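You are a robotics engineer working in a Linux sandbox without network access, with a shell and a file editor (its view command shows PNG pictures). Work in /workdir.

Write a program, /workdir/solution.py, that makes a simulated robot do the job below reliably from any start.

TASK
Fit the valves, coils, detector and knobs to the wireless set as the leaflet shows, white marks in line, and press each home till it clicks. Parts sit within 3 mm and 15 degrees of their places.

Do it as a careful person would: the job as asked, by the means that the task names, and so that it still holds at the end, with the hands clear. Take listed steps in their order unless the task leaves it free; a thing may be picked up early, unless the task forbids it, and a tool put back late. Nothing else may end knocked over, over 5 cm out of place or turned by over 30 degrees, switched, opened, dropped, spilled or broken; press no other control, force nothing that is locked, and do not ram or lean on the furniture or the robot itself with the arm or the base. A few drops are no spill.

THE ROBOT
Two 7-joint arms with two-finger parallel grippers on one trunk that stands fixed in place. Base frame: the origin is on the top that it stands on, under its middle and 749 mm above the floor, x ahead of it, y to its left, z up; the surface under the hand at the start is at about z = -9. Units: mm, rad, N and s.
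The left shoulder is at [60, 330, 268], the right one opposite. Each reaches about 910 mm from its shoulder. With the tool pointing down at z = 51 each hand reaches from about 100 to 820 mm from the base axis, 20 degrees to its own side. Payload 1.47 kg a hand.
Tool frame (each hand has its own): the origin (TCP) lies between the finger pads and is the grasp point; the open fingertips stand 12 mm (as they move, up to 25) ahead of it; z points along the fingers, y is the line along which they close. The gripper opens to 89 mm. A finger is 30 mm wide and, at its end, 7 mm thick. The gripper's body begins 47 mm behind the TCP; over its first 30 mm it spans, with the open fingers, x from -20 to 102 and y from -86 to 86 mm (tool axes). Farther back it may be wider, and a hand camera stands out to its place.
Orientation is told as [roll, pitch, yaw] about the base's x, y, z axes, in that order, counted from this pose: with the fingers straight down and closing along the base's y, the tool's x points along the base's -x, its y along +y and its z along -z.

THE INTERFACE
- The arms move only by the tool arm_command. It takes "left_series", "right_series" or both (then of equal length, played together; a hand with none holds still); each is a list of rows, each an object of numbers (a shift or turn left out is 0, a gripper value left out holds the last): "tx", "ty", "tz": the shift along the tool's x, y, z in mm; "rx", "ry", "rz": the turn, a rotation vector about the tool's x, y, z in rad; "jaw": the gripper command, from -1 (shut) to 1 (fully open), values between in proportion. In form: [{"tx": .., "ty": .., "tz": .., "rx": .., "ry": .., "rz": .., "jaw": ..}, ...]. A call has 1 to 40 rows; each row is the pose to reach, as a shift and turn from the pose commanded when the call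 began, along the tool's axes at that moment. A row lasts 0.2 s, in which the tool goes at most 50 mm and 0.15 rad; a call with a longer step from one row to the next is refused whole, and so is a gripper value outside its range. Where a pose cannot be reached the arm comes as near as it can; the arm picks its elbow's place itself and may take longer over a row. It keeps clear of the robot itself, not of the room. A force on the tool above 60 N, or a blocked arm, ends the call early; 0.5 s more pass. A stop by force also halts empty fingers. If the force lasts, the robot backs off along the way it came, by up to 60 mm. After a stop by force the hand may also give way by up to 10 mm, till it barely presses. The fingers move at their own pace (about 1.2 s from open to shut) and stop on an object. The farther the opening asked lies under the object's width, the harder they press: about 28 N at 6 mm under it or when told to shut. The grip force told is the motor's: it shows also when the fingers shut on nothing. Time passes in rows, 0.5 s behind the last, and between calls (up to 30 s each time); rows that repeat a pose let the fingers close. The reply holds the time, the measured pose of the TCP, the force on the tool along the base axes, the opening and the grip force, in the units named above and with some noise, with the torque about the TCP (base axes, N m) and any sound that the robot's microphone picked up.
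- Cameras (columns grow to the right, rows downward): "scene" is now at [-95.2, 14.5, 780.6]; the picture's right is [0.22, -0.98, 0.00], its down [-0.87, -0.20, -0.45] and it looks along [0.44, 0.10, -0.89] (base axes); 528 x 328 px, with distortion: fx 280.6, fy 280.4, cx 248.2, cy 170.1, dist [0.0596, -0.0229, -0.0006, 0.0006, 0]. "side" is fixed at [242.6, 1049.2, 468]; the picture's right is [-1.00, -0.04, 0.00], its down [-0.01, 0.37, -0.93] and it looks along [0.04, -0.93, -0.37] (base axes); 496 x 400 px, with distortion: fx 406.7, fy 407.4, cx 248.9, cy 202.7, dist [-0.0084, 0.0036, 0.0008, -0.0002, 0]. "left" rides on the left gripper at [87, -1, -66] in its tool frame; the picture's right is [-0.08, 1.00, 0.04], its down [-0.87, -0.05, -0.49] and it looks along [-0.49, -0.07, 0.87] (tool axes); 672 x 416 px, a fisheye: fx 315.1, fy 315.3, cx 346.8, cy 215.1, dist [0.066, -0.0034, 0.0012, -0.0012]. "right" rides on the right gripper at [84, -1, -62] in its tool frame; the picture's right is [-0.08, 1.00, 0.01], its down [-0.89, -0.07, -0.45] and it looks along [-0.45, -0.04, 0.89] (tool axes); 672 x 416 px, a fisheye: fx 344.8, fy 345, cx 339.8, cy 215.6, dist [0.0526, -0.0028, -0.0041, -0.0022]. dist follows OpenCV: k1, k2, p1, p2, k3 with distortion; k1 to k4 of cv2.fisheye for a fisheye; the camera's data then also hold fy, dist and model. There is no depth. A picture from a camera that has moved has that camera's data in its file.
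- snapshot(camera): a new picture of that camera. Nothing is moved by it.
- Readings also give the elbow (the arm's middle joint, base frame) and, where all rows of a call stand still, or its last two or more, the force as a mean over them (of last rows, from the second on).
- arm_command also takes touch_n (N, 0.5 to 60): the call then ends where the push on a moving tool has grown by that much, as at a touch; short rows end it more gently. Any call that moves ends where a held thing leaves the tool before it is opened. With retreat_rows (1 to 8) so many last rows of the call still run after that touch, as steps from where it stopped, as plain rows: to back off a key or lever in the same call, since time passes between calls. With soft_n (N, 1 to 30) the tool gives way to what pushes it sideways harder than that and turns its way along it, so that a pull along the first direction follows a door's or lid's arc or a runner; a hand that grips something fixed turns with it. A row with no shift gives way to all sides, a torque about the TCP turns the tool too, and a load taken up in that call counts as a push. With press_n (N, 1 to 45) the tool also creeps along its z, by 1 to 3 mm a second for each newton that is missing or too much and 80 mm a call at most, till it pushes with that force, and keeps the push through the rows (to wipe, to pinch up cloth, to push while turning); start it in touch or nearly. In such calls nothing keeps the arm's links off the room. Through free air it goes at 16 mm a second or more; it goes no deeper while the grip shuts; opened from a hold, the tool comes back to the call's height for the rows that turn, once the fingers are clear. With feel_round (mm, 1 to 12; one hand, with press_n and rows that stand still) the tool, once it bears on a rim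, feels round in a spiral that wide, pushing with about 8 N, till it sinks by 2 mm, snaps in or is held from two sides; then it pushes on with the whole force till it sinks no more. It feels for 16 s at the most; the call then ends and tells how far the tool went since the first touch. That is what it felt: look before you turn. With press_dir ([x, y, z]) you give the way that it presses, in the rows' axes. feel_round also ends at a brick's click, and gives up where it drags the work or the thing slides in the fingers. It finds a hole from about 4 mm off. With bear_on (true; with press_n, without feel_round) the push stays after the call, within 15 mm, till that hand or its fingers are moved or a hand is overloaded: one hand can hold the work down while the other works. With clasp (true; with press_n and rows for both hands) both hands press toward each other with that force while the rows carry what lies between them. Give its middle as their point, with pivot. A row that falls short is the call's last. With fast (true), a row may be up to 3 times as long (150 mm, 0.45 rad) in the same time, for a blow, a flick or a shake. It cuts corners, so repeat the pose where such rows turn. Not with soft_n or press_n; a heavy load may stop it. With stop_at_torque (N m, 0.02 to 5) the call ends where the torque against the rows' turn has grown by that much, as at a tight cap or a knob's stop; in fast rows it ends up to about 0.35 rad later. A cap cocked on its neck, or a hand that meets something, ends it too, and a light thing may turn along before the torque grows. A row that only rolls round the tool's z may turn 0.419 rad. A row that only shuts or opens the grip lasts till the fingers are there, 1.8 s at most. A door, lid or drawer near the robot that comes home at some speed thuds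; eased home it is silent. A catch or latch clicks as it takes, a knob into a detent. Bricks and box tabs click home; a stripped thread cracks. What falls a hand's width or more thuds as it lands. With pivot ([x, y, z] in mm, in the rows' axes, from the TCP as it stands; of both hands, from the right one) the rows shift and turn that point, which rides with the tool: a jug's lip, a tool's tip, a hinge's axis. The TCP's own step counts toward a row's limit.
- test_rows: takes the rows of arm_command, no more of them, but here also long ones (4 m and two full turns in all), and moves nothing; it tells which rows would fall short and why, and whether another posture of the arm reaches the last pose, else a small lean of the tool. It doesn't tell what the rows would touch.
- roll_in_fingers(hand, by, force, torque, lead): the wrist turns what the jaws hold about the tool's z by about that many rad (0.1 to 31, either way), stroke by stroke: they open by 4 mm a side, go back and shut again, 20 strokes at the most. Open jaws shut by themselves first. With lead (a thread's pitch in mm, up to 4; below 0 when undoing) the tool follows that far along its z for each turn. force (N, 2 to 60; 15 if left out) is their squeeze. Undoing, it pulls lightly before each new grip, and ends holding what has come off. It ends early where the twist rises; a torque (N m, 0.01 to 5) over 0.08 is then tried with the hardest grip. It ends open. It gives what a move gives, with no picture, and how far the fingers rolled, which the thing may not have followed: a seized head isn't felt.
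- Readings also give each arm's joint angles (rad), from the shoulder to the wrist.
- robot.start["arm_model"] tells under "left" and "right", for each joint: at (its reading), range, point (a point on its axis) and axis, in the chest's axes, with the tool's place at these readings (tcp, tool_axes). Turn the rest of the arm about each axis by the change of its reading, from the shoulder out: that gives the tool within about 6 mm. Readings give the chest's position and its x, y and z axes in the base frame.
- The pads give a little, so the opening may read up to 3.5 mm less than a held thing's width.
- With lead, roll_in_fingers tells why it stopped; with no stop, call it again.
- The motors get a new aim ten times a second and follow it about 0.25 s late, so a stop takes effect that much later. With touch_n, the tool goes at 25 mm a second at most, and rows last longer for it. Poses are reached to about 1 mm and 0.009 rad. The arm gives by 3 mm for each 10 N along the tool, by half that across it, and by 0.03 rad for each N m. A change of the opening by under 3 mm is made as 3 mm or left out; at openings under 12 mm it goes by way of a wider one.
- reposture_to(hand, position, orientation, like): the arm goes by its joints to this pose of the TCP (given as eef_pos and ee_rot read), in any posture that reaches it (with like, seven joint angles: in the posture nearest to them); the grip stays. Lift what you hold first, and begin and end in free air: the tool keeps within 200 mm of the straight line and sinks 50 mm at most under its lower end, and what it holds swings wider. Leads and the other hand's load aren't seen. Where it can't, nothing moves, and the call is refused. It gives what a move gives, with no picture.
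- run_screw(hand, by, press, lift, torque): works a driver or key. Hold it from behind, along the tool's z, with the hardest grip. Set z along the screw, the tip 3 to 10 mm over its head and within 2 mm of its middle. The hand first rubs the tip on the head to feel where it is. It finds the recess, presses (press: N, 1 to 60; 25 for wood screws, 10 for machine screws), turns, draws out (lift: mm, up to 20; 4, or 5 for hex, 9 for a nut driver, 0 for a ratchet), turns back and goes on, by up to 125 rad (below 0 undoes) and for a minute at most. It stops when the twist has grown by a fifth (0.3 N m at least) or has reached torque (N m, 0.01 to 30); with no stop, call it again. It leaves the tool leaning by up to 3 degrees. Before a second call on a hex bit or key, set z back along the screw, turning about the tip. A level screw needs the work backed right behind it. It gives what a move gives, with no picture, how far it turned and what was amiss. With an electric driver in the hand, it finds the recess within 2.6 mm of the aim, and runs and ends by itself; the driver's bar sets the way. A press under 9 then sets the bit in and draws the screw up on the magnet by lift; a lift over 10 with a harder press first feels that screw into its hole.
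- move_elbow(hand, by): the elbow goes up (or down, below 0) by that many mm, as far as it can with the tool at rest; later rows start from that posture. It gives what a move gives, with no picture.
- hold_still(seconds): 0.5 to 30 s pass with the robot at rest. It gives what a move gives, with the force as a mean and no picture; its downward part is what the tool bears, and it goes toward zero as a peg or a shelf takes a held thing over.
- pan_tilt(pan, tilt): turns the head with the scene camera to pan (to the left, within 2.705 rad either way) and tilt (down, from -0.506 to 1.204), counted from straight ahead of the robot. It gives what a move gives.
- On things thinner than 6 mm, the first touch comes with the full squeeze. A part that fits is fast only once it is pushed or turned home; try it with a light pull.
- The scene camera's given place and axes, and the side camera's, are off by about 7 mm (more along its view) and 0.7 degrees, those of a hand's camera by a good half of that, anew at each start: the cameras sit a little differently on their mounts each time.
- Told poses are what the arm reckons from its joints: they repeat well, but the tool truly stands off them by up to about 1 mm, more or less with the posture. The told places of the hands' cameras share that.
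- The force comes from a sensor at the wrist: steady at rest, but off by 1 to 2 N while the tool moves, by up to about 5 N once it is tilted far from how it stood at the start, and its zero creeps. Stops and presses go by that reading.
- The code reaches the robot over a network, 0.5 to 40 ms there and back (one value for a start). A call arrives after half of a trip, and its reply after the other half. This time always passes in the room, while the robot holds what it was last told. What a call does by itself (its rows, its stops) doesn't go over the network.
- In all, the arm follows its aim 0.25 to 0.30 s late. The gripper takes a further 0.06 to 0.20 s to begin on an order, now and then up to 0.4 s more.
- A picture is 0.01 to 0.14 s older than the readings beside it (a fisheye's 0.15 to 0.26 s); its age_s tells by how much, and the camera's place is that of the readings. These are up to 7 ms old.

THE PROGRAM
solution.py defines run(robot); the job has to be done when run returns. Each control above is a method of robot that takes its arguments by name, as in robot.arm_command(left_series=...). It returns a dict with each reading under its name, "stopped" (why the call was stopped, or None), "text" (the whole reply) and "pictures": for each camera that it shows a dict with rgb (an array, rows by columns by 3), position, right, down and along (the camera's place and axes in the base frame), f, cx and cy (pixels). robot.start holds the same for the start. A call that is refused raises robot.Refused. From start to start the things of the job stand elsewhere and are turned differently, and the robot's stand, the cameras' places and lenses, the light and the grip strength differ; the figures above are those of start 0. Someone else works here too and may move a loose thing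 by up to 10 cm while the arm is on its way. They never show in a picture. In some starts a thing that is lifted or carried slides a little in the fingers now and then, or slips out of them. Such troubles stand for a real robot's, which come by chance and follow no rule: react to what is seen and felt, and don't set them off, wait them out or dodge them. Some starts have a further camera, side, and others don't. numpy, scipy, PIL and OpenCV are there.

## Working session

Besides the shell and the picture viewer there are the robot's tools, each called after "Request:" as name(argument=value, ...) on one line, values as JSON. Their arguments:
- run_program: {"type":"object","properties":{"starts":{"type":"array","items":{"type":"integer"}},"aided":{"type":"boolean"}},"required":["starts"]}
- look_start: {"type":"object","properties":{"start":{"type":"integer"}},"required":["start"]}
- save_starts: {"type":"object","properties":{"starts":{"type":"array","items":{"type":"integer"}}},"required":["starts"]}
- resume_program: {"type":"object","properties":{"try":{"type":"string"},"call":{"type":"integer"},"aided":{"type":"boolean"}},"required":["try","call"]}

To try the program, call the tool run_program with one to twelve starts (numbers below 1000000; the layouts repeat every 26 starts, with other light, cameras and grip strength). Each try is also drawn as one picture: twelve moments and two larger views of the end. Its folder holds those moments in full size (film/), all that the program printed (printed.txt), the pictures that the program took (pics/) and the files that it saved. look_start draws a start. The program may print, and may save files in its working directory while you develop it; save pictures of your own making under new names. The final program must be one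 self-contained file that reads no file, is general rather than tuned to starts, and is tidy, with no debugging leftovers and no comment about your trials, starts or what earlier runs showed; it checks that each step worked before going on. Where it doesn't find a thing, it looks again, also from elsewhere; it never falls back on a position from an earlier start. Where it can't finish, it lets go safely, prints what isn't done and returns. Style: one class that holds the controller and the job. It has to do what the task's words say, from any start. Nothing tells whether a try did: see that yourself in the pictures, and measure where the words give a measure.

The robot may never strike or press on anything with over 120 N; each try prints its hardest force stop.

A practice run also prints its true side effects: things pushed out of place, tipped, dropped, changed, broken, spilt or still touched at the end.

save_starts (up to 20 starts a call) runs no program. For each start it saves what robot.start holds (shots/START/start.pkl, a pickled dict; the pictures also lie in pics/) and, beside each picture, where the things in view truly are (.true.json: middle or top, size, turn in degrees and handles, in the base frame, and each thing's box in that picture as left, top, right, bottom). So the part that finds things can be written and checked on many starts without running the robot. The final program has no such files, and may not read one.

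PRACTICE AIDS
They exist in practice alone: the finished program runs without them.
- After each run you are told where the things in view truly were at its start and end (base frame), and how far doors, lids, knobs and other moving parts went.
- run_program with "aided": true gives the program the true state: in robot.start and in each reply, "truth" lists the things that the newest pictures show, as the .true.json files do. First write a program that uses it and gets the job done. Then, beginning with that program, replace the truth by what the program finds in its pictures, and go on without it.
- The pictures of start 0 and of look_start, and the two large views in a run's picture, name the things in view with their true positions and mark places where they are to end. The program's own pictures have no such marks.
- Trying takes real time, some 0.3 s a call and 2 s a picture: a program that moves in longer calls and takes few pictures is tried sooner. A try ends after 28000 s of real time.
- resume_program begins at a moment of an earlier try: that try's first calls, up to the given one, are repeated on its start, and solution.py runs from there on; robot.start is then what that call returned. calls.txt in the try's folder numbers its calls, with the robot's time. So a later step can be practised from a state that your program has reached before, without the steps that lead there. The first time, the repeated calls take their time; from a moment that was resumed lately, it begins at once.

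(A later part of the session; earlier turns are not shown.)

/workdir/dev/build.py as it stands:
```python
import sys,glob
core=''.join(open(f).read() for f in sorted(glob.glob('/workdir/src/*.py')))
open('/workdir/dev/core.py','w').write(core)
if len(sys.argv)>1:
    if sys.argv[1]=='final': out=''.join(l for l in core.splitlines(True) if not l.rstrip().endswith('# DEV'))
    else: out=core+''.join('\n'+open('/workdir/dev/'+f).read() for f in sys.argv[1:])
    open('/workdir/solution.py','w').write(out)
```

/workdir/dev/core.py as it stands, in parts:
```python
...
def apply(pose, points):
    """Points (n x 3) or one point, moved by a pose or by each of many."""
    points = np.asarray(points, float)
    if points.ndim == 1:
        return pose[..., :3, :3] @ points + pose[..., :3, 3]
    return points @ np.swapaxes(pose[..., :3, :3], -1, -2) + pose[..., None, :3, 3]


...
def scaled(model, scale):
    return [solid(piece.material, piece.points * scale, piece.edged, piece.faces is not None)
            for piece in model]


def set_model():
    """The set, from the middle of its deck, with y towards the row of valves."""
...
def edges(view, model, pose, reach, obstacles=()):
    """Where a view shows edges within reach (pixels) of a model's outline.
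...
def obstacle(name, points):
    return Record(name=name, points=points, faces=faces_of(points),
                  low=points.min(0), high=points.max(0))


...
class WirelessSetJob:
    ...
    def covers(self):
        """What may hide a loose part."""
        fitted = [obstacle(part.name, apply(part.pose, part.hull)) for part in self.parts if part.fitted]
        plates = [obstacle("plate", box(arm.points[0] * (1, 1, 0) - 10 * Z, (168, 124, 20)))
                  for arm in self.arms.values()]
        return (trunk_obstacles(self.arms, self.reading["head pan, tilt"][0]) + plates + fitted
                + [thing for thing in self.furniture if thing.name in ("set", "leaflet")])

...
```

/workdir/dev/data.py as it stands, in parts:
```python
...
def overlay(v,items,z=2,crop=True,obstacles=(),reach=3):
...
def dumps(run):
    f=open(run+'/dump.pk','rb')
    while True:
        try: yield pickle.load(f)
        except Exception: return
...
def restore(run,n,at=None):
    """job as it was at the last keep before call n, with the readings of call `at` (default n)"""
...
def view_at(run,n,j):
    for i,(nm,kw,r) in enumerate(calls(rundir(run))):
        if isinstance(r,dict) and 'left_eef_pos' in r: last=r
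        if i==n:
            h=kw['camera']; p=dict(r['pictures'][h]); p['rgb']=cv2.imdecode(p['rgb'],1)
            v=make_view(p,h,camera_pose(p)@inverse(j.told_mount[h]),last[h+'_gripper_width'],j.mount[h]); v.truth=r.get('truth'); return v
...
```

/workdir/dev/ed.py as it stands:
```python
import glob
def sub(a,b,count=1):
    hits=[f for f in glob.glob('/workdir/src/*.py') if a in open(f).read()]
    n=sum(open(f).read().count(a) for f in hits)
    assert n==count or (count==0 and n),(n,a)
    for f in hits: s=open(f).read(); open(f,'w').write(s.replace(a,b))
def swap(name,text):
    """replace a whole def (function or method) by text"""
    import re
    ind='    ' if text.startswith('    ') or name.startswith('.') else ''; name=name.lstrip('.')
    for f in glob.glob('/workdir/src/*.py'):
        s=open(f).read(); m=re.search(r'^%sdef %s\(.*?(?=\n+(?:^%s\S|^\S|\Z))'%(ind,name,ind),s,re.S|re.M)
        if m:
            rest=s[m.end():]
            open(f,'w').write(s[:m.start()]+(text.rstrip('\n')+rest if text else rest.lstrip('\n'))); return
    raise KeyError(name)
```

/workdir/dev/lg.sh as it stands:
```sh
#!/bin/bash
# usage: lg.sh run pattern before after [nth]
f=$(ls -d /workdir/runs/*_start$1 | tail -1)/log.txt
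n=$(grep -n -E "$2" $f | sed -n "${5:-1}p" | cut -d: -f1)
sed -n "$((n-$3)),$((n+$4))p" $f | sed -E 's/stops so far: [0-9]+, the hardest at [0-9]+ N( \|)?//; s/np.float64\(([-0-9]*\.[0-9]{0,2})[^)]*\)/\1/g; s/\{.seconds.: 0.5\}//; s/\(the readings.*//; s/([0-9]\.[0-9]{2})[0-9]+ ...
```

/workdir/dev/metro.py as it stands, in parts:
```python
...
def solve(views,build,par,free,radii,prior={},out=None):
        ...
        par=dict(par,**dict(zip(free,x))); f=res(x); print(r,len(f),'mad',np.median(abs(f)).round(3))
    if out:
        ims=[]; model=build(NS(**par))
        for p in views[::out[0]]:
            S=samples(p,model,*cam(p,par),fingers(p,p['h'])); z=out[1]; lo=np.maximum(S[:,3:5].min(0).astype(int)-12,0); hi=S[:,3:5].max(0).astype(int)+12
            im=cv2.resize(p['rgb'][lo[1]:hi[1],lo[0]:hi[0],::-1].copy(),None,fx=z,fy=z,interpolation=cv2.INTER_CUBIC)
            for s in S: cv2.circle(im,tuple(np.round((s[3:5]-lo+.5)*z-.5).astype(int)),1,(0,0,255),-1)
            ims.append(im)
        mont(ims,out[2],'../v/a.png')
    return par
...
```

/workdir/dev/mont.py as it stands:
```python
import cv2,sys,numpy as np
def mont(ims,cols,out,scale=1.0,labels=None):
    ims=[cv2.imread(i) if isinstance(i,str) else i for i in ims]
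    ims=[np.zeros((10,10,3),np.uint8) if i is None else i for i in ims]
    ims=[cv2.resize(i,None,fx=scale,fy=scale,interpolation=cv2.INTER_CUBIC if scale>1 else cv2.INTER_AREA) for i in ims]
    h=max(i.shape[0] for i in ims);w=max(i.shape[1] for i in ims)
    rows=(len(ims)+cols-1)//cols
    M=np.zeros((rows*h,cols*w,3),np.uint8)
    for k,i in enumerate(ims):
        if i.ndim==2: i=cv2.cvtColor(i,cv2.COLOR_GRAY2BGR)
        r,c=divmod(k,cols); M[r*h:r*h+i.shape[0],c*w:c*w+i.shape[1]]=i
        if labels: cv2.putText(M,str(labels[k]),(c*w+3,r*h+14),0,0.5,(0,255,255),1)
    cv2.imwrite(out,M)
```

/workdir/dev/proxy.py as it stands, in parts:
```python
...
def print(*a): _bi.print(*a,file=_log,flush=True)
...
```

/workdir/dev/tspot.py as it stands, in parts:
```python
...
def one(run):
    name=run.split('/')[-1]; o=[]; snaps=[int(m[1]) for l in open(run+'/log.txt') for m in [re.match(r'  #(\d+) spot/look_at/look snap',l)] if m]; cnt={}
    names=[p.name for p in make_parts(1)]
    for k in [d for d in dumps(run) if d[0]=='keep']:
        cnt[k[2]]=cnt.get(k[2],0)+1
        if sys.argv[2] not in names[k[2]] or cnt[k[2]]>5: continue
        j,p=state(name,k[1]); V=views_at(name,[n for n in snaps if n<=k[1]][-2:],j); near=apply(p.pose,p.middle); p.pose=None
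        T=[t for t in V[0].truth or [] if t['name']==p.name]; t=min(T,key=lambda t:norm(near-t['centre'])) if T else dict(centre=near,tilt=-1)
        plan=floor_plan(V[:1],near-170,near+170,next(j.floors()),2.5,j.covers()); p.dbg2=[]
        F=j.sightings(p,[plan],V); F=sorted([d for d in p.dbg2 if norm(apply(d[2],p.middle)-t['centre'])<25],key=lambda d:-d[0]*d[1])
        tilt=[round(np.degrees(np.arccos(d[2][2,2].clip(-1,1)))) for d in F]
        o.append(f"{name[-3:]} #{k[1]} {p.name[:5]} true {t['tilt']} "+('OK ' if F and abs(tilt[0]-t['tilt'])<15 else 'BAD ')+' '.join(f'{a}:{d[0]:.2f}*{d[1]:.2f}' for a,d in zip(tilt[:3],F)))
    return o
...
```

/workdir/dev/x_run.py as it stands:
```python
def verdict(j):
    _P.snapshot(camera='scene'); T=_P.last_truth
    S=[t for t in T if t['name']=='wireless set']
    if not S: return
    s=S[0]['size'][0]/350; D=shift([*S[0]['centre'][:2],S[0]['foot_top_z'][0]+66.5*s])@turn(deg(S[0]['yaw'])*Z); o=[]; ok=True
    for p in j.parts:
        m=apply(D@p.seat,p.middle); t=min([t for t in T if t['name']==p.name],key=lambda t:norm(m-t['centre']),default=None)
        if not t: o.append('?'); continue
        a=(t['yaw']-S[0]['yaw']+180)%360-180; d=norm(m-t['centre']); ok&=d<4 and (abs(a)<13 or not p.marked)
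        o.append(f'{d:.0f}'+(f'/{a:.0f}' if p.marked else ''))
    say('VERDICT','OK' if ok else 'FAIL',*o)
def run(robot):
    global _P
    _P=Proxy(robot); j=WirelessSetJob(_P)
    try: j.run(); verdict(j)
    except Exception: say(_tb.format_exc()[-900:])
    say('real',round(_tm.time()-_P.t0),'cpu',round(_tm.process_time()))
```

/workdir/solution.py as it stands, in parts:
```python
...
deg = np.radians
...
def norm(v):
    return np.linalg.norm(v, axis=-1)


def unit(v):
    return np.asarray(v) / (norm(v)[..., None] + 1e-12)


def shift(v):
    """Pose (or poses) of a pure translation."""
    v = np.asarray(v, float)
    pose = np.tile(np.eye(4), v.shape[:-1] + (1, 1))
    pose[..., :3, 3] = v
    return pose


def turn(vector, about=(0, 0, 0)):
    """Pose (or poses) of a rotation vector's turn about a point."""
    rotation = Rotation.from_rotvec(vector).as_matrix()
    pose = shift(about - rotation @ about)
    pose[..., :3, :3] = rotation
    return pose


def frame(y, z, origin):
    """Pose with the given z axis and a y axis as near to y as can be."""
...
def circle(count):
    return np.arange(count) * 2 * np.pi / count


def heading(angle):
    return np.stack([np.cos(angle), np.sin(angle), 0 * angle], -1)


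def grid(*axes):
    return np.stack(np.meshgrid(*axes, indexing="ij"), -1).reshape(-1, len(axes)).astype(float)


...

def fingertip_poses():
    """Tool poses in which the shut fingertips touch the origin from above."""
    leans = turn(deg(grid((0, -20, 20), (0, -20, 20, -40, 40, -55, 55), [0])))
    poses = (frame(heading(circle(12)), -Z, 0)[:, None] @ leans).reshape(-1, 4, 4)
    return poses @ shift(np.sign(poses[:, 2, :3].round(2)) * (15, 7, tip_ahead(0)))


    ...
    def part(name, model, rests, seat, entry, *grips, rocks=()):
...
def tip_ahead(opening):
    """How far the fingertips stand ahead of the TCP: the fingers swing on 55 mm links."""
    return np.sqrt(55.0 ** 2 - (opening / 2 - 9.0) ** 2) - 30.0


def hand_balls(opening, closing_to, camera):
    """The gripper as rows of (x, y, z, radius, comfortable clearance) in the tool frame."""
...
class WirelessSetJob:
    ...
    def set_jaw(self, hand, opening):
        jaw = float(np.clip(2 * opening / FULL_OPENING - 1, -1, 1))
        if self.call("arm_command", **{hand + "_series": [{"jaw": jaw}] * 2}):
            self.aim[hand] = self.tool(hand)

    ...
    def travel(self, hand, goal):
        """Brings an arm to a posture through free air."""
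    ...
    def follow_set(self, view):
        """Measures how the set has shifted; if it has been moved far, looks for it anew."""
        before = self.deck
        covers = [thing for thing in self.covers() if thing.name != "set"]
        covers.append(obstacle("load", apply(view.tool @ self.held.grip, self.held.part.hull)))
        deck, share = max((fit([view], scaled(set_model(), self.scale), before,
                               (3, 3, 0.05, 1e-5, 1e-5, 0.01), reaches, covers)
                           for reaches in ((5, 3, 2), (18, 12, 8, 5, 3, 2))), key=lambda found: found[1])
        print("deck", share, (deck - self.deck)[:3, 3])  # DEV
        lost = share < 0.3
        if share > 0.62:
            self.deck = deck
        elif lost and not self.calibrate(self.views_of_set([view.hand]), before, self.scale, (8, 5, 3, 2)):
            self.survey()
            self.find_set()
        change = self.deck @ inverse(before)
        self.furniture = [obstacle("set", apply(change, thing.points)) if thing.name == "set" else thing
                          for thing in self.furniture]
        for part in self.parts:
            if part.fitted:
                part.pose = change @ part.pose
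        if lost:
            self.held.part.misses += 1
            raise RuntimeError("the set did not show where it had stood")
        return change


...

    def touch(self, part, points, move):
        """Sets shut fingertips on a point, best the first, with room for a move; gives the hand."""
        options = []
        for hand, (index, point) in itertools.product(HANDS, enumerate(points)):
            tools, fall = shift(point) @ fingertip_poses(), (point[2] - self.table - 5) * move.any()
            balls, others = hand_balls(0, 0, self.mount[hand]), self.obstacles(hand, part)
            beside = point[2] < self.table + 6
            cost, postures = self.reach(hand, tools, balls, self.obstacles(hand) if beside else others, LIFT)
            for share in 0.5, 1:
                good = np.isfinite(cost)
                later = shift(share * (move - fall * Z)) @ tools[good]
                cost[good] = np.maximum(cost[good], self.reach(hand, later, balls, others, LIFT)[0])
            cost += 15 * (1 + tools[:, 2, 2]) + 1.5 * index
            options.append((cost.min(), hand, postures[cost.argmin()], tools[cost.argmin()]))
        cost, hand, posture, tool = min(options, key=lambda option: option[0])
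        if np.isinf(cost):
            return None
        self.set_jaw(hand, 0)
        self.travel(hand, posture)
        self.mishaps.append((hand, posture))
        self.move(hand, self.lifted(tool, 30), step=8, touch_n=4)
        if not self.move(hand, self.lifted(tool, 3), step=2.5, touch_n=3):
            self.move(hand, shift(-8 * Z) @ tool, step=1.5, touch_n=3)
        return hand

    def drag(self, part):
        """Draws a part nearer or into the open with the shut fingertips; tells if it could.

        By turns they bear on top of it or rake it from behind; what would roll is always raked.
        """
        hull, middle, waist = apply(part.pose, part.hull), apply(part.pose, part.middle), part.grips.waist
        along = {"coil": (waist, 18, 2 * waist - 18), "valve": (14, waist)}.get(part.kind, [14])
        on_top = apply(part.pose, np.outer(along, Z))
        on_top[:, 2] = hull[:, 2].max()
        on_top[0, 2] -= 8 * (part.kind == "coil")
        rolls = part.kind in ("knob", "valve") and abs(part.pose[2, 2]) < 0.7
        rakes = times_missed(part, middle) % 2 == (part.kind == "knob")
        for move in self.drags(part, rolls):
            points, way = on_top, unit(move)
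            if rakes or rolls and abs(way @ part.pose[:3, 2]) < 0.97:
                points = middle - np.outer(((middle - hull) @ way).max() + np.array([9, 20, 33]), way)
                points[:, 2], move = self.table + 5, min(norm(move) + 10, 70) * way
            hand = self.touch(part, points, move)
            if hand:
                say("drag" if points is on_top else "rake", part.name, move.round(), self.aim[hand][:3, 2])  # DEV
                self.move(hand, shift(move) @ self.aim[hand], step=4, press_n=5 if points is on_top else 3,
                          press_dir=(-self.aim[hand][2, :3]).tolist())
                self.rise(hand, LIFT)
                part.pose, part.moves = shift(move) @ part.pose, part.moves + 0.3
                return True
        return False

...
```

```bash
cd /workdir/dev; cat > tmp.py <<'E'
from data import *
import re
ims=[]
for r in sorted(glob.glob('/workdir/runs/02[345]_*')):
    L=open(r+'/log.txt').read().splitlines(); run=r.split('/')[-1]
    for i,l in enumerate(L):
        if l.startswith('deck ') and float(l.split()[1])<0.3:
            n=int([re.match(r'  #(\d+)',x).group(1) for x in L[:i] if ' snap ' in x][-1])
            j,p=restore(run,n); v=view_at(run,n,j); M=scaled(set_model(),j.scale)
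            d=[d for d in dumps(r) if d[0]=='grip' and d[1]==n][0]
            cov=[t for t in j.covers() if t.name!='set']+[obstacle('load',apply(d[7],p.hull))]
            e=edges(v,M,j.deck,2,cov); print(run,n,p.name,l[:10],len(e.gaps),round(v.camera[2,3]-j.deck[2,3]))
            ims.append(cv2.resize(overlay(v,[(M,j.deck)],crop=False,obstacles=cov,reach=2),None,fx=.45,fy=.45,interpolation=cv2.INTER_AREA))
ims=ims[-9:]; ims+=[0*ims[0]]*(-len(ims)%3)
cv2.imwrite('../v/a.png',np.vstack([np.hstack(ims[i:i+3]) for i in range(0,len(ims),3)]))
E
OMP_NUM_THREADS=1 python3 tmp.py
```

```text
025_start344 333 purple coil deck 0.160 244 9
025_start344 351 purple coil deck 0.201 237 8
025_start344 369 purple coil deck 0.193 235 8
025_start348 284 crystal detector deck 0.0 [ 3 33
025_start348 301 crystal detector deck 0.166 0 32
```

View /workdir/v/a.png

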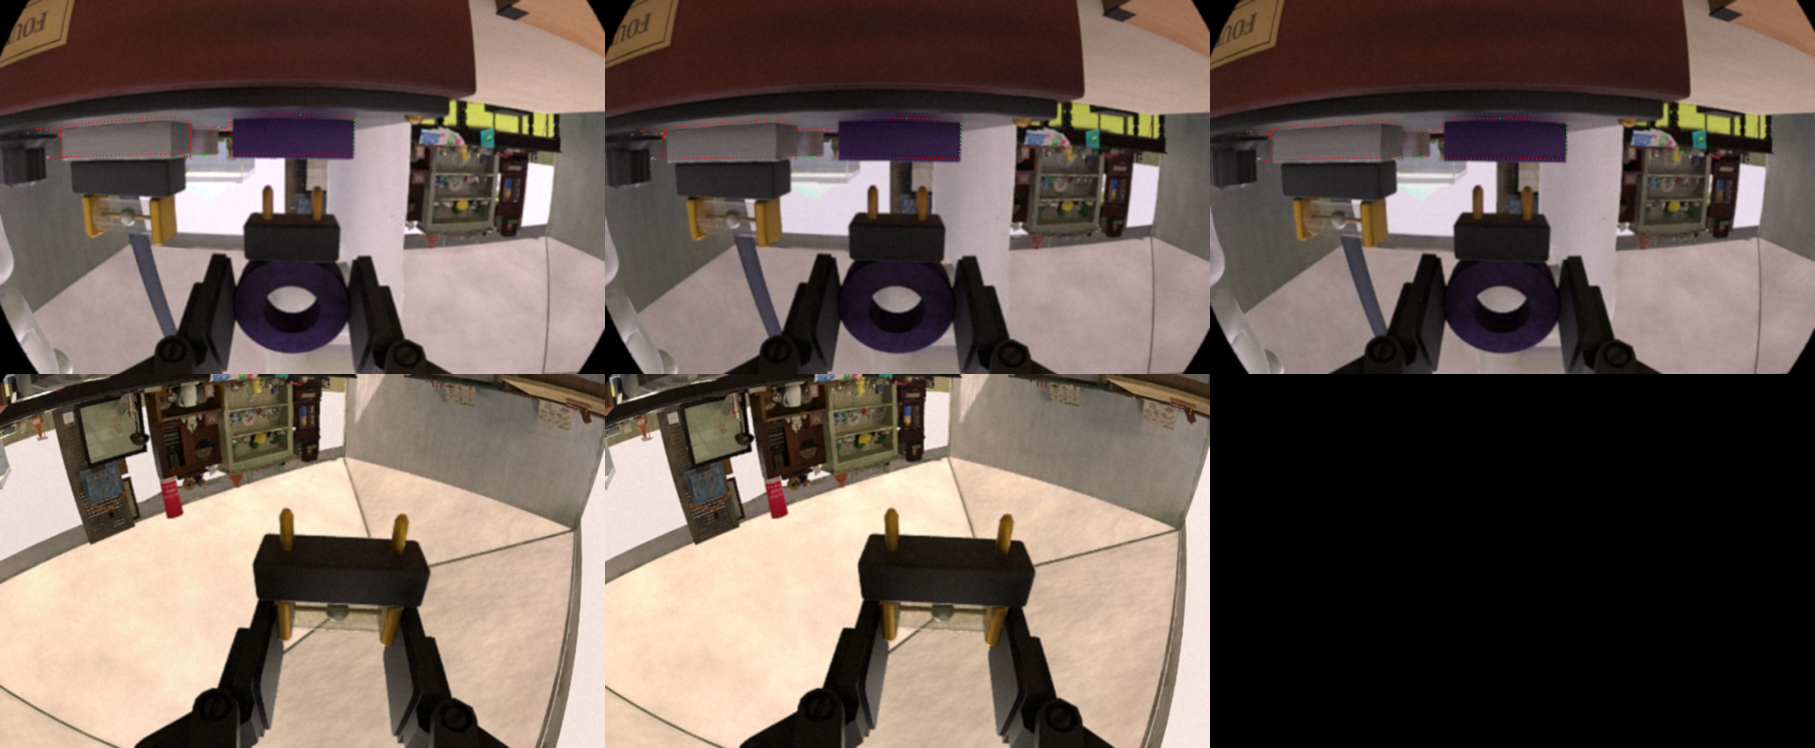

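```bash
cd /workdir/dev; cat > tmp.py <<'E'
from ed import *
swap('fingertip_poses','''def fingertip_poses(opening):
    """Tool poses in which the fingertips touch the origin from above."""
    leans = turn(deg(grid((0, -20, 20), (0, -20, 20, -40, 40, -55, 55), [0])))
    poses = (frame(heading(circle(12)), -Z, 0)[:, None] @ leans).reshape(-1, 4, 4)
    return poses @ shift(np.sign(poses[:, 2, :3].round(2)) * (15, 7 + opening / 2, tip_ahead(opening)))
''')
sub('''    def touch(self, part, points, move):
        """Sets shut fingertips on''','''    def touch(self, part, points, move, opening=0):
        """Sets the fingertips on''')
sub('''shift(point) @ fingertip_poses(), (point''','''shift(point) @ fingertip_poses(opening), (point''')
sub('''hand_balls(0, 0, self.mount[hand]), self''','''hand_balls(opening, opening, self.mount[hand]), self''')
sub('''        self.set_jaw(hand, 0)
        self.travel(hand, posture)''','''        self.set_jaw(hand, opening)
        self.travel(hand, posture)''')
sub('''        """Draws a part nearer or into the open with the shut fingertips; tells if it could.

        By turns they bear on top of it or rake it from behind; what would roll is always raked.
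''','''        """Draws a part nearer or into the open with the fingertips; tells if it could.

        By turns they bear on top of it or rake it from behind; what would roll is always raked.
        On the large coil they stand a little apart, so as not to wedge in its hole.
''')
sub('''            points, way = on_top, unit(move)
''','''            points, way, opening = on_top, unit(move), 14 * (part.name == "orange coil")
''')
sub('''                points[:, 2], move = self.table + 5, min(norm(move) + 10, 70) * way
            hand = self.touch(part, points, move)
''','''                points[:, 2], move, opening = self.table + 5, min(norm(move) + 10, 70) * way, 0
            hand = self.touch(part, points, move, opening)
''')
sub('''                          press_dir=(-self.aim[hand][2, :3]).tolist())
''','''                          press_dir=(-self.aim[hand][2, :3]).tolist())
                self.set_jaw(hand, opening / 2)
''')
sub('''        lost = share < 0.3
''','''        lost = share < 0.3 and view.camera[2, 2] < -0.3
''')
sub('''(3, 3, 0.05, 1e-5, 1e-5, 0.01), reaches, covers)''','''(3, 3, 0.05, 1e-5, 1e-5, 0.01), reaches, covers, least=50)''')
sub('''"""Measures how the set has shifted; if it has been moved far, looks for it anew."""''','''"""Measures how the set has shifted; if a view from above misses it, looks for it anew."""''')
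E
python3 tmp.py; python3 build.py final; python3 lint.py; awk 'length>110' ../solution.py; python3 build.py proxy.py x_run.py
grep -h "^deck" ../runs/02[345]*/log.txt | awk '{printf "%.1f\n",$2}' | sort | uniq -c; ./lg.sh 348 "fingers missed" 12 2 | cut -c1-200
```

```text
unused def __init__
unused globals {'run'}
fit_part undefined {'trouble'}
run undefined {'trouble'}
attrs never read set() {None}
      1 0.0
      4 0.2
      3 0.4
     20 0.5
     33 0.6
    125 0.7
    362 0.8
    172 0.9
      4 1.0
PLAN crystal detector right True 5.7 (90, 0.5) [210.05 -62.69   3.35] [ 531.61 -131.23   77.5 ]
  #253 next_step/take/set_jaw r t370.9 p[177.4, -45.5, 126.6] F[0.0, 0.3, 0.1] w51.2 g0.0   cpu 4.7
  #254 rise/move/follow r t372.3 p[177.4, -46.1, 247.4] F[-0.1, 0.3, -0.1] w51.2 g0.1  
  #255 travel/<genexpr>/swing r t374.7 p[216.6, -31.2, 75.0] F[0.1, -0.3, 0.1] w51.2 g0.1  
  #256 next_step/take/look r t375.7 p[216.5, -31.3, 74.9] F[0.2, 0.0, 0.3] w51.2 g0.0  
  #257 next_step/take/look snap right
confirm 0.75 (0.39, 0.00)
  both 0.70 (0.20, 0.00) low -0.01 [0. 1. 0.] 
  #258 take/move/follow r t376.8 p[215.8, -30.4, 54.7] F[0.4, 0.1, 0.5] w51.2 g0.0  
  #259 take/move/follow r t378.7 p[215.3, -30.0, 20.2] F[0.4, 0.4, 0.3] w51.2 g0.0 {'touch_n': 7} 
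  #260 next_step/take/set_jaw r t380.1 p[215.2, -30.0, 20.2] F[0.4, 0.1, 0.1] w33.2 g0.1  
  #261 next_step/take/set_jaw r t381.4 p[215.2, -30.0, 20.1] F[0.4, 0.3, 0.2] w51.2 g0.1  
TROUBLE crystal detector the fingers missed it
  #262 rise/move/follow r t382.7 p[215.3, -30.1, 60.8] F[0.6, 0.2, 0.1] w51.2 g0.1  
  #263 travel/<genexpr>/swing r t384.8 p[227.4, -35.6, 130.6] F[0.5, 0.0, 0.3] w51.2 g0.1  
```

```bash
cd /workdir/dev; ./lg.sh 348 "fingers missed" 0 26 | cut -c1-160 | tail -20; cat > tmp.py <<'E'
from data import *
j,p=restore('025_start348',257)
ims=[overlay(view_at('025_start348',n,j),[(p.model,p.pose)],z=1,crop=False) for n in (257,265)]
cv2.imwrite('../v/a.png',np.hstack(ims))
E
OMP_NUM_THREADS=1 python3 tmp.py
```

```text
  #268 spot/look_at/look snap right
spot purple coil []
spot crystal detector [(0.43, 97, 0.0), (0.14, 52, 0.43), (0.08, 74, 0.41)]
located 
PLAN crystal detector right True 7.2 (90, 1.5) [218.26  34.14   3.35] [ 531.61 -131.23   77.5 ]
  #269 next_step/take/set_jaw r t393.8 p[177.7, -44.5, 126.9] F[0.1, 0.3, -0.1] w51.2 g0.1   cpu 4.8
  #270 rise/move/follow r t395.0 p[176.5, -44.6, 247.0] F[-0.4, 0.4, 0.2] w51.2 g0.1  
  #271 travel/<genexpr>/swing r t401.0 p[222.1, 71.0, 77.7] F[0.5, 0.2, 0.0] w51.2 g0.0  
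  #272 next_step/take/look r t402.0 p[221.9, 71.0, 77.8] F[0.6, 0.1, 0.3] w51.2 g0.1  
  #273 next_step/take/look snap right
confirm 0.61 (0.89, 0.01)
  both 0.65 (0.51, 0.00) low -0.00 [-0.  1.  0.] 
  #274 take/move/follow r t403.0 p[222.0, 71.4, 57.7] F[0.3, 0.2, 0.4] w51.2 g0.0  
  #275 take/move/follow r t405.0 p[222.6, 70.8, 23.3] F[0.1, 0.0, 0.5] w51.2 g0.1 {'touch_n': 7} 
  #276 next_step/take/set_jaw r t407.0 p[222.7, 70.9, 23.5] F[0.4, 0.2, 0.5] w42.0 g27.5  
  #277 rise/move/follow r t408.6 p[222.3, 71.2, 78.0] F[0.2, -0.1, -0.3] w42.0 g27.0  
  #278 next_step/take/look r t409.6 p[222.1, 71.0, 78.6] F[0.2, 0.1, -0.3] w42.0 g27.4  
  #279 next_step/take/look snap right
in hand 0.92  1.17
grip [-0.14  0.14 -0.11] [-0.01  0.    0.01] 
```

Request:
run_program(starts=[361,362,363,366,381,387,392,407,413,374,370,388], aided=true)

```text
start 361: the program ran to its end; ended at 1422 s after 928 calls; force stops 0; side effects: none; picture: runs/026_start361/film.png
truly, at the start (base frame, mm): 
truly, at the end (base frame, mm): wireless set middle [324.0, -45.0, 35.0], turned -91.0 degrees; green valve middle [366.0, -112.0, 100.0], turned -90.0 degrees; red valve middle [368.0, 9.0, 100.0], turned -92.0 degrees; blue valve middle [365.0, -171.0, 100.0], turned -89.0 degrees; yellow valve middle [366.0, -51.0, 100.0], turned -91.0 degrees; orange coil middle [369.0, 76.0, 101.0], turned -91.0 degrees; purple coil middle [291.0, 77.0, 95.0], turned -91.0 degrees; crystal detector middle [290.0, 10.0, 83.0], turned -91.0 degrees; tuning knob middle [287.0, -58.0, 72.0], turned -91.0 degrees; small knob middle [287.0, -114.0, 72.0], turned 25.0 degrees; tuning knob middle [286.0, -170.0, 72.0], turned -90.0 degrees
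PRESS small knob False 24 -4.7
TROUBLE crystal detector the fingers missed it
drag crystal detector [130. 177.   0.] [-0.34  0.34 -0.88]
drag orange coil [  48. -142.    0.] [-0.3  -0.17 -0.94]
VERDICT OK 0/0 1/1 1 1 1 1 1/-1 1/0 1/1 1/2
real 1973 cpu 209

start 362: the program ran to its end; ended at 1110 s after 716 calls; force stops 0; side effects: none; picture: runs/026_start362/film.png
truly, at the start (base frame, mm): wireless set middle [231.0, -51.0, 38.0], turned 78.0 degrees; green valve middle [391.0, -237.0, 14.0], turned -82.0 degrees; red valve middle [404.0, -147.0, 14.0], turned -65.0 degrees; blue valve middle [332.0, -334.0, 14.0], turned -48.0 degrees; yellow valve middle [340.0, -492.0, 15.0], turned -153.0 degrees; orange coil middle [214.0, 437.0, 7.0], turned -26.0 degrees; purple coil middle [398.0, -37.0, 7.0], turned 140.0 degrees; crystal detector middle [464.0, 99.0, 7.0], turned -177.0 degrees; tuning knob middle [427.0, 340.0, 10.0], turned 10.0 degrees; small knob middle [65.0, 236.0, 10.0], turned 44.0 degrees; tuning knob middle [282.0, 364.0, 10.0], turned -49.0 degrees; coil block middle [351.0, 192.0, 8.0], turned -102.0 degrees; leaflet middle [603.0, -82.0, 130.0], turned -101.0 degrees; valve block middle [203.0, -347.0, 4.0], turned 89.0 degrees
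truly, at the end (base frame, mm): wireless set middle [231.0, -51.0, 38.0], turned 78.0 degrees; green valve middle [204.0, 22.0, 104.0], turned 78.0 degrees; red valve middle [179.0, -95.0, 104.0], turned 78.0 degrees; blue valve middle [216.0, 81.0, 103.0], turned 78.0 degrees; yellow valve middle [191.0, -37.0, 104.0], turned 77.0 degrees; orange coil middle [164.0, -160.0, 104.0], turned -102.0 degrees; purple coil middle [240.0, -176.0, 98.0], turned -102.0 degrees; crystal detector middle [254.0, -111.0, 86.0], turned -102.0 degrees; tuning knob middle [270.0, -45.0, 75.0], turned 76.0 degrees; small knob middle [281.0, 10.0, 75.0], turned 115.0 degrees; tuning knob middle [293.0, 64.0, 75.0], turned 77.0 degrees
VERDICT OK 1/-2 0/-1 1 1 1 2 2/0 2/-1 2/0 1/0
real 1582 cpu 175

start 363: the program ran to its end; ended at 1228 s after 825 calls; force stops 0; side effects: none; picture: runs/026_start363/film.png
truly, at the start (base frame, mm): wireless set middle [349.0, 70.0, 40.0], turned 90.0 degrees; green valve middle [162.0, -190.0, 14.0], turned -138.0 degrees; red valve middle [429.0, -380.0, 14.0], turned 180.0 degrees; blue valve middle [126.0, -61.0, 14.0], turned -132.0 degrees; yellow valve middle [234.0, -367.0, 14.0], turned -69.0 degrees; orange coil middle [509.0, 367.0, 6.0], turned 125.0 degrees; purple coil middle [193.0, 120.0, 6.0], turned 88.0 degrees; crystal detector middle [200.0, 295.0, 6.0], turned -152.0 degrees; tuning knob middle [386.0, 526.0, 10.0], turned -71.0 degrees; small knob middle [473.0, 189.0, 10.0], turned 22.0 degrees; tuning knob middle [368.0, 437.0, 10.0], turned -92.0 degrees; coil block middle [361.0, 320.0, 39.0], turned -91.0 degrees; leaflet middle [610.0, 0.0, 127.0], turned -89.0 degrees; valve block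 middle [327.0, -224.0, 3.0], turned -91.0 degrees
truly, at the end (base frame, mm): wireless set middle [349.0, 70.0, 40.0], turned 90.0 degrees; green valve middle [304.0, 141.0, 110.0], turned 90.0 degrees; red valve middle [305.0, 12.0, 110.0], turned 90.0 degrees; blue valve middle [304.0, 205.0, 110.0], turned 90.0 degrees; yellow valve middle [305.0, 76.0, 110.0], turned 90.0 degrees; orange coil middle [304.0, -59.0, 110.0], turned 90.0 degrees; purple coil middle [387.0, -59.0, 104.0], turned 91.0 degrees; crystal detector middle [387.0, 13.0, 91.0], turned 90.0 degrees; tuning knob middle [389.0, 85.0, 80.0], turned 90.0 degrees; small knob middle [389.0, 145.0, 80.0], turned 28.0 degrees; tuning knob middle [388.0, 205.0, 80.0], turned 91.0 degrees
VERDICT OK 1/0 1/1 1 2 1 1 2/0 2/0 1/0 1/0
real 1745 cpu 185

start 366: the program ran to its end; ended at 1019 s after 713 calls; force stops 0; side effects: none; picture: runs/026_start366/film.png
truly, at the start (base frame, mm): wireless set middle [296.0, 174.0, 37.0], turned -80.0 degrees; green valve middle [459.0, 137.0, 14.0], turned -75.0 degrees; red valve middle [111.0, -64.0, 14.0], turned 164.0 degrees; blue valve middle [183.0, -196.0, 14.0], turned 159.0 degrees; yellow valve middle [513.0, -146.0, 14.0], turned 19.0 degrees; orange coil middle [400.0, 385.0, 6.0], turned -158.0 degrees; purple coil middle [435.0, 560.0, 6.0], turned 111.0 degrees; crystal detector middle [207.0, 601.0, 6.0], turned -169.0 degrees; tuning knob middle [94.0, 494.0, 9.0], turned -108.0 degrees; small knob middle [151.0, 194.0, 9.0], turned -4.0 degrees; tuning knob middle [281.0, 514.0, 9.0], turned 51.0 degrees; leaflet middle [581.0, 243.0, 137.0], turned -78.0 degrees; valve block middle [358.0, -139.0,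 3.0], turned -65.0 degrees
truly, at the end (base frame, mm): wireless set middle [296.0, 174.0, 37.0], turned -80.0 degrees; green valve middle [348.0, 117.0, 102.0], turned -80.0 degrees; red valve middle [328.0, 234.0, 101.0], turned -80.0 degrees; blue valve middle [359.0, 59.0, 101.0], turned -81.0 degrees; yellow valve middle [337.0, 175.0, 101.0], turned -79.0 degrees; orange coil middle [317.0, 299.0, 102.0], turned -80.0 degrees; purple coil middle [241.0, 285.0, 96.0], turned -80.0 degrees; crystal detector middle [253.0, 220.0, 85.0], turned -80.0 degrees; tuning knob middle [282.0, 45.0, 74.0], turned -81.0 degrees; small knob middle [272.0, 100.0, 74.0], turned -6.0 degrees; tuning knob middle [263.0, 154.0, 74.0], turned -77.0 degrees
drag orange coil [-38. 217.   0.] [-0. -0. -1.]
VERDICT OK 1/3 0/-1 0 2 1 1 0/0 2/1 1/0 0/-1
real 1503 cpu 160

start 381: the program ran to its end; ended at 1610 s after 1020 calls; force stops 0; side effects: none; picture: runs/026_start381/film.png
truly, at the start (base frame, mm): wireless set middle [332.0, -179.0, 40.0], turned -51.0 degrees; green valve middle [610.0, -299.0, 14.0], turned 126.0 degrees; red valve middle [412.0, -560.0, 14.0], turned 19.0 degrees; blue valve middle [299.0, -435.0, 14.0], turned -137.0 degrees; yellow valve middle [561.0, -520.0, 14.0], turned 153.0 degrees; orange coil middle [122.0, -40.0, 5.0], turned -117.0 degrees; purple coil middle [46.0, 107.0, 5.0], turned -76.0 degrees; crystal detector middle [94.0, -189.0, 6.0], turned -82.0 degrees; tuning knob middle [134.0, 213.0, 9.0], turned -25.0 degrees; small knob middle [429.0, -97.0, 9.0], turned 58.0 degrees; tuning knob middle [249.0, 215.0, 9.0], turned -43.0 degrees; leaflet middle [568.0, 26.0, 138.0], turned -48.0 degrees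; valve block middle [502.0, -388.0, 2.0], turned -52.0 degrees; coil block middle [188.0, 60.0, 7.0], turned -46.0 degrees
truly, at the end (base frame, mm): wireless set middle [332.0, -178.0, 40.0], turned -51.0 degrees; green valve middle [413.0, -205.0, 111.0], turned -50.0 degrees; red valve middle [331.0, -103.0, 111.0], turned -52.0 degrees; blue valve middle [454.0, -257.0, 111.0], turned -50.0 degrees; yellow valve middle [372.0, -154.0, 111.0], turned -52.0 degrees; orange coil middle [285.0, -46.0, 112.0], turned -50.0 degrees; purple coil middle [219.0, -99.0, 106.0], turned -51.0 degrees; crystal detector middle [265.0, -156.0, 92.0], turned -51.0 degrees; tuning knob middle [387.0, -311.0, 81.0], turned -51.0 degrees; small knob middle [348.0, -263.0, 81.0], turned 6.0 degrees; tuning knob middle [310.0, -215.0, 81.0], turned -51.0 degrees
PRESS tuning knob False 30 -6.3
PRESS small knob False 34 -4.9
drag orange coil [-23. -20.   0.] [-0.3  -0.17 -0.94]
rake orange coil [-38. -12.   0.] [-0.12 -0.45 -0.88]
drag orange coil [-20. -98.   0.] [-0.33  0.34 -0.88]
rake orange coil [-10. -39.   0.] [-0.46  0.13 -0.88]
drag orange coil [ -6. -60.   0.] [-0.34 -0.   -0.94]
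drag orange coil [  7. -29.   0.] [-0.17 -0.3  -0.94]
VERDICT OK 1/0 1/0 1 1 2 1 1/-1 1/-1 1/1 2/1
real 2171 cpu 233

start 387: the program ran to its end; ended at 1376 s after 900 calls; force stops 0; side effects: none; picture: runs/026_start387/film.png
truly, at the start (base frame, mm): 
truly, at the end (base frame, mm): wireless set middle [324.0, -45.0, 35.0], turned -91.0 degrees; green valve middle [365.0, -111.0, 100.0], turned -89.0 degrees; red valve middle [367.0, 9.0, 101.0], turned -90.0 degrees; blue valve middle [365.0, -171.0, 100.0], turned -90.0 degrees; yellow valve middle [367.0, -52.0, 100.0], turned -90.0 degrees; orange coil middle [369.0, 76.0, 101.0], turned -90.0 degrees; purple coil middle [291.0, 77.0, 95.0], turned -91.0 degrees; crystal detector middle [290.0, 10.0, 83.0], turned 89.0 degrees; tuning knob middle [287.0, -58.0, 72.0], turned -90.0 degrees; small knob middle [287.0, -114.0, 72.0], turned -57.0 degrees; tuning knob middle [286.0, -170.0, 72.0], turned -92.0 degrees
PRESS small knob False 34 -5.2
TROUBLE crystal detector it did not find its way in
drag orange coil [  48. -142.    0.] [-0.17  0.3  -0.94]
VERDICT OK 0/1 1/-1 1 1 1 1 2/1 1/1 1/2 1/1
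real 1904 cpu 172

start 392: the program ran to its end; ended at 1218 s after 845 calls; force stops 0; side effects: none; picture: runs/026_start392/film.png
truly, at the start (base frame, mm): wireless set middle [296.0, 174.0, 37.0], turned -80.0 degrees; green valve middle [455.0, 137.0, 14.0], turned -73.0 degrees; red valve middle [112.0, -62.0, 14.0], turned 164.0 degrees; blue valve middle [184.0, -195.0, 14.0], turned 159.0 degrees; yellow valve middle [511.0, -150.0, 14.0], turned 19.0 degrees; orange coil middle [400.0, 385.0, 6.0], turned -158.0 degrees; purple coil middle [434.0, 560.0, 6.0], turned 111.0 degrees; crystal detector middle [207.0, 601.0, 6.0], turned -169.0 degrees; tuning knob middle [94.0, 494.0, 9.0], turned -108.0 degrees; small knob middle [151.0, 194.0, 9.0], turned -4.0 degrees; tuning knob middle [281.0, 514.0, 9.0], turned 51.0 degrees; leaflet middle [581.0, 243.0, 137.0], turned -78.0 degrees; valve block middle [358.0, -139.0, 3.0], turned -65.0 degrees
truly, at the end (base frame, mm): wireless set middle [296.0, 176.0, 37.0], turned -80.0 degrees; green valve middle [349.0, 120.0, 102.0], turned -80.0 degrees; red valve middle [328.0, 236.0, 101.0], turned -79.0 degrees; blue valve middle [359.0, 61.0, 103.0], turned -81.0 degrees; yellow valve middle [338.0, 178.0, 102.0], turned -79.0 degrees; orange coil middle [316.0, 301.0, 102.0], turned -80.0 degrees; purple coil middle [241.0, 287.0, 96.0], turned -80.0 degrees; crystal detector middle [253.0, 222.0, 85.0], turned -80.0 degrees; tuning knob middle [282.0, 47.0, 74.0], turned -80.0 degrees; small knob middle [272.0, 102.0, 74.0], turned 11.0 degrees; tuning knob middle [263.0, 156.0, 74.0], turned -80.0 degrees
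TROUBLE tuning knob the fingers missed it
PRESS tuning knob False 25 7.5
TROUBLE tuning knob it did not find its way in
PRESS tuning knob False 23 7.4
TROUBLE tuning knob it did not find its way in
PRESS tuning knob False 23 7.3
TROUBLE tuning knob it did not find its way in
VERDICT OK 1/0 0/0 0 2 1 1 0/1 1/1 1/0 2/-1
real 1771 cpu 173

start 407: the program ran to its end; ended at 1683 s after 1077 calls; force stops 0; side effects: none; picture: runs/026_start407/film.png
truly, at the start (base frame, mm): wireless set middle [332.0, -179.0, 40.0], turned -51.0 degrees; green valve middle [610.0, -299.0, 14.0], turned 126.0 degrees; red valve middle [412.0, -560.0, 14.0], turned 21.0 degrees; blue valve middle [298.0, -433.0, 14.0], turned -137.0 degrees; yellow valve middle [563.0, -524.0, 14.0], turned -164.0 degrees; orange coil middle [122.0, -40.0, 5.0], turned -117.0 degrees; purple coil middle [46.0, 107.0, 5.0], turned -76.0 degrees; crystal detector middle [94.0, -189.0, 6.0], turned -82.0 degrees; tuning knob middle [134.0, 213.0, 9.0], turned -25.0 degrees; small knob middle [429.0, -97.0, 9.0], turned 58.0 degrees; tuning knob middle [249.0, 215.0, 9.0], turned -43.0 degrees; leaflet middle [568.0, 26.0, 138.0], turned -48.0 degrees; valve block middle [502.0, -388.0, 2.0], turned -52.0 degrees; coil block middle [188.0, 60.0, 7.0], turned -46.0 degrees
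truly, at the end (base frame, mm): wireless set middle [332.0, -179.0, 40.0], turned -51.0 degrees; green valve middle [413.0, -206.0, 111.0], turned -49.0 degrees; red valve middle [331.0, -104.0, 111.0], turned -53.0 degrees; blue valve middle [454.0, -257.0, 111.0], turned -52.0 degrees; yellow valve middle [372.0, -155.0, 112.0], turned -51.0 degrees; orange coil middle [286.0, -47.0, 112.0], turned 129.0 degrees; purple coil middle [219.0, -100.0, 106.0], turned -50.0 degrees; crystal detector middle [265.0, -157.0, 92.0], turned 128.0 degrees; tuning knob middle [387.0, -312.0, 81.0], turned -49.0 degrees; small knob middle [348.0, -264.0, 81.0], turned 5.0 degrees; tuning knob middle [310.0, -216.0, 81.0], turned -49.0 degrees
PRESS small knob False 29 -5.2
TROUBLE crystal detector it slipped out of the fingers
TROUBLE crystal detector it slipped out of the fingers
drag orange coil [-26. -15.   0.] [-0.3  -0.18 -0.94]
drag orange coil [  -7. -100.    0.] [-0.34  0.   -0.94]
TROUBLE yellow valve the right arm stopped (right hand): the held thing left the tool; the commanded pose is no
VERDICT OK 1/2 1/2 1 1 2 2 1/-2 2/0 1/2 1/-1
real 2274 cpu 267

start 413: the program ran to its end; ended at 1236 s after 776 calls; force stops 0; side effects: none; picture: runs/026_start413/film.png
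truly, at the start (base frame, mm): 
truly, at the end (base frame, mm): wireless set middle [324.0, -45.0, 35.0], turned -91.0 degrees; green valve middle [366.0, -112.0, 100.0], turned -89.0 degrees; red valve middle [368.0, 9.0, 100.0], turned -90.0 degrees; blue valve middle [364.0, -171.0, 100.0], turned -91.0 degrees; yellow valve middle [367.0, -52.0, 100.0], turned -91.0 degrees; orange coil middle [369.0, 76.0, 101.0], turned -91.0 degrees; purple coil middle [291.0, 77.0, 95.0], turned -90.0 degrees; crystal detector middle [290.0, 10.0, 83.0], turned -91.0 degrees; tuning knob middle [287.0, -58.0, 72.0], turned -90.0 degrees; small knob middle [287.0, -114.0, 72.0], turned -132.0 degrees; tuning knob middle [286.0, -171.0, 72.0], turned -91.0 degrees
drag orange coil [ 50. -87.   0.] [-0.17  0.3  -0.94]
VERDICT OK 0/1 1/0 1 1 1 1 1/1 1/0 1/2 1/0
real 1710 cpu 167

start 374: the program ran to its end; ended at 1342 s after 839 calls; force stops 0; side effects: none; picture: runs/026_start374/film.png
truly, at the start (base frame, mm): wireless set middle [518.0, -201.0, 37.0], turned -134.0 degrees; green valve middle [878.0, 95.0, 11.0], turned 99.0 degrees; red valve middle [768.0, -185.0, 11.0], turned 112.0 degrees; blue valve middle [915.0, -236.0, 11.0], turned -147.0 degrees; yellow valve middle [697.0, 71.0, 11.0], turned -165.0 degrees; orange coil middle [547.0, 104.0, 3.0], turned 85.0 degrees; purple coil middle [234.0, -160.0, 3.0], turned 35.0 degrees; crystal detector middle [213.0, -52.0, 3.0], turned 170.0 degrees; tuning knob middle [132.0, -227.0, 6.0], turned 58.0 degrees; small knob middle [165.0, 163.0, 6.0], turned 7.0 degrees; tuning knob middle [154.0, 73.0, 6.0], turned -21.0 degrees; coil block middle [309.0, 4.0, 4.0], turned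 -4.0 degrees; leaflet middle [668.0, 259.0, 128.0], turned -2.0 degrees
truly, at the end (base frame, mm): wireless set middle [518.0, -201.0, 37.0], turned -134.0 degrees; green valve middle [501.0, -284.0, 108.0], turned -133.0 degrees; red valve middle [592.0, -190.0, 108.0], turned -136.0 degrees; blue valve middle [456.0, -331.0, 108.0], turned -134.0 degrees; yellow valve middle [547.0, -237.0, 108.0], turned -133.0 degrees; orange coil middle [643.0, -138.0, 109.0], turned 46.0 degrees; purple coil middle [582.0, -80.0, 102.0], turned 46.0 degrees; crystal detector middle [532.0, -132.0, 89.0], turned 46.0 degrees; tuning knob middle [394.0, -271.0, 78.0], turned -135.0 degrees; small knob middle [436.0, -227.0, 78.0], turned 50.0 degrees; tuning knob middle [479.0, -183.0, 78.0], turned -134.0 degrees
PRESS tuning knob False 30 -5.3
drag green valve [-220.   13.    0.] [ 0.46 -0.12 -0.88]
drag blue valve [-17.  25.   0.] [ 0.7  -0.04 -0.71]
drag blue valve [-17.  25.   0.] [ 0.64 -0.   -0.77]
VERDICT OK 1/0 1/-1 2 1 1 2 1/-2 1/1 1/1 1/0
real 1920 cpu 239

start 370: the program ran to its end; ended at 1238 s after 794 calls; force stops 0; side effects: none; picture: runs/026_start370/film.png
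truly, at the start (base frame, mm): wireless set middle [231.0, -103.0, 34.0], turned 94.0 degrees; green valve middle [446.0, -14.0, 8.0], turned 81.0 degrees; red valve middle [464.0, -273.0, 8.0], turned -63.0 degrees; blue valve middle [477.0, -372.0, 8.0], turned 155.0 degrees; yellow valve middle [449.0, -150.0, 8.0], turned 97.0 degrees; orange coil middle [257.0, 365.0, -1.0], turned -148.0 degrees; purple coil middle [126.0, 234.0, 0.0], turned -65.0 degrees; crystal detector middle [226.0, 176.0, 0.0], turned -146.0 degrees; tuning knob middle [553.0, 312.0, 3.0], turned 122.0 degrees; small knob middle [211.0, 120.0, 3.0], turned 172.0 degrees; tuning knob middle [375.0, 281.0, 3.0], turned 51.0 degrees; coil block middle [346.0, 161.0, 1.0], turned -91.0 degrees; leaflet middle [644.0, 6.0, 116.0], turned -95.0 degrees; valve block middle [357.0, -388.0, -3.0], turned -86.0 degrees
truly, at the end (base frame, mm): wireless set middle [231.0, -103.0, 34.0], turned 94.0 degrees; green valve middle [181.0, -34.0, 106.0], turned 94.0 degrees; red valve middle [189.0, -165.0, 105.0], turned 93.0 degrees; blue valve middle [176.0, 31.0, 106.0], turned 94.0 degrees; yellow valve middle [185.0, -100.0, 106.0], turned 94.0 degrees; orange coil middle [193.0, -238.0, 106.0], turned -87.0 degrees; purple coil middle [278.0, -233.0, 100.0], turned -86.0 degrees; crystal detector middle [273.0, -160.0, 86.0], turned 93.0 degrees; tuning knob middle [270.0, -86.0, 75.0], turned 93.0 degrees; small knob middle [267.0, -25.0, 75.0], turned -179.0 degrees; tuning knob middle [263.0, 37.0, 75.0], turned 92.0 degrees
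drag crystal detector [ -1. 100.   0.] [-0.29  0.17 -0.94]
drag purple coil [214.  52.   0.] [-0.32  0.63 -0.71]
TROUBLE orange coil the left arm finds no way to its goal
VERDICT OK 1/-1 2/-2 2 1 2 2 1/-1 2/0 2/0 2/0
real 1735 cpu 190

start 388: the program ran to its end; ended at 1161 s after 758 calls; force stops 0; side effects: none; picture: runs/026_start388/film.png
truly, at the start (base frame, mm): wireless set middle [231.0, -51.0, 38.0], turned 78.0 degrees; green valve middle [392.0, -237.0, 14.0], turned -82.0 degrees; red valve middle [403.0, -148.0, 14.0], turned -65.0 degrees; blue valve middle [332.0, -333.0, 15.0], turned -46.0 degrees; yellow valve middle [340.0, -492.0, 14.0], turned -155.0 degrees; orange coil middle [214.0, 436.0, 7.0], turned -26.0 degrees; purple coil middle [396.0, -40.0, 7.0], turned 140.0 degrees; crystal detector middle [464.0, 99.0, 7.0], turned -177.0 degrees; tuning knob middle [428.0, 340.0, 10.0], turned 10.0 degrees; small knob middle [65.0, 236.0, 10.0], turned 44.0 degrees; tuning knob middle [282.0, 364.0, 10.0], turned -49.0 degrees; leaflet middle [603.0, -83.0, 130.0], turned -101.0 degrees; coil block middle [351.0, 192.0, 8.0], turned -102.0 degrees; valve block middle [203.0, -347.0, 4.0], turned 89.0 degrees
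truly, at the end (base frame, mm): wireless set middle [231.0, -51.0, 38.0], turned 78.0 degrees; green valve middle [203.0, 22.0, 103.0], turned 79.0 degrees; red valve middle [179.0, -94.0, 103.0], turned 78.0 degrees; blue valve middle [216.0, 81.0, 103.0], turned 77.0 degrees; yellow valve middle [191.0, -36.0, 103.0], turned 78.0 degrees; orange coil middle [164.0, -160.0, 104.0], turned -102.0 degrees; purple coil middle [240.0, -176.0, 98.0], turned -102.0 degrees; crystal detector middle [254.0, -111.0, 86.0], turned 78.0 degrees; tuning knob middle [270.0, -45.0, 75.0], turned 79.0 degrees; small knob middle [281.0, 10.0, 75.0], turned 34.0 degrees; tuning knob middle [293.0, 64.0, 75.0], turned 76.0 degrees
VERDICT OK 1/1 0/-2 1 1 1 2 1/0 1/0 1/1 1/-1
real 1646 cpu 172
```

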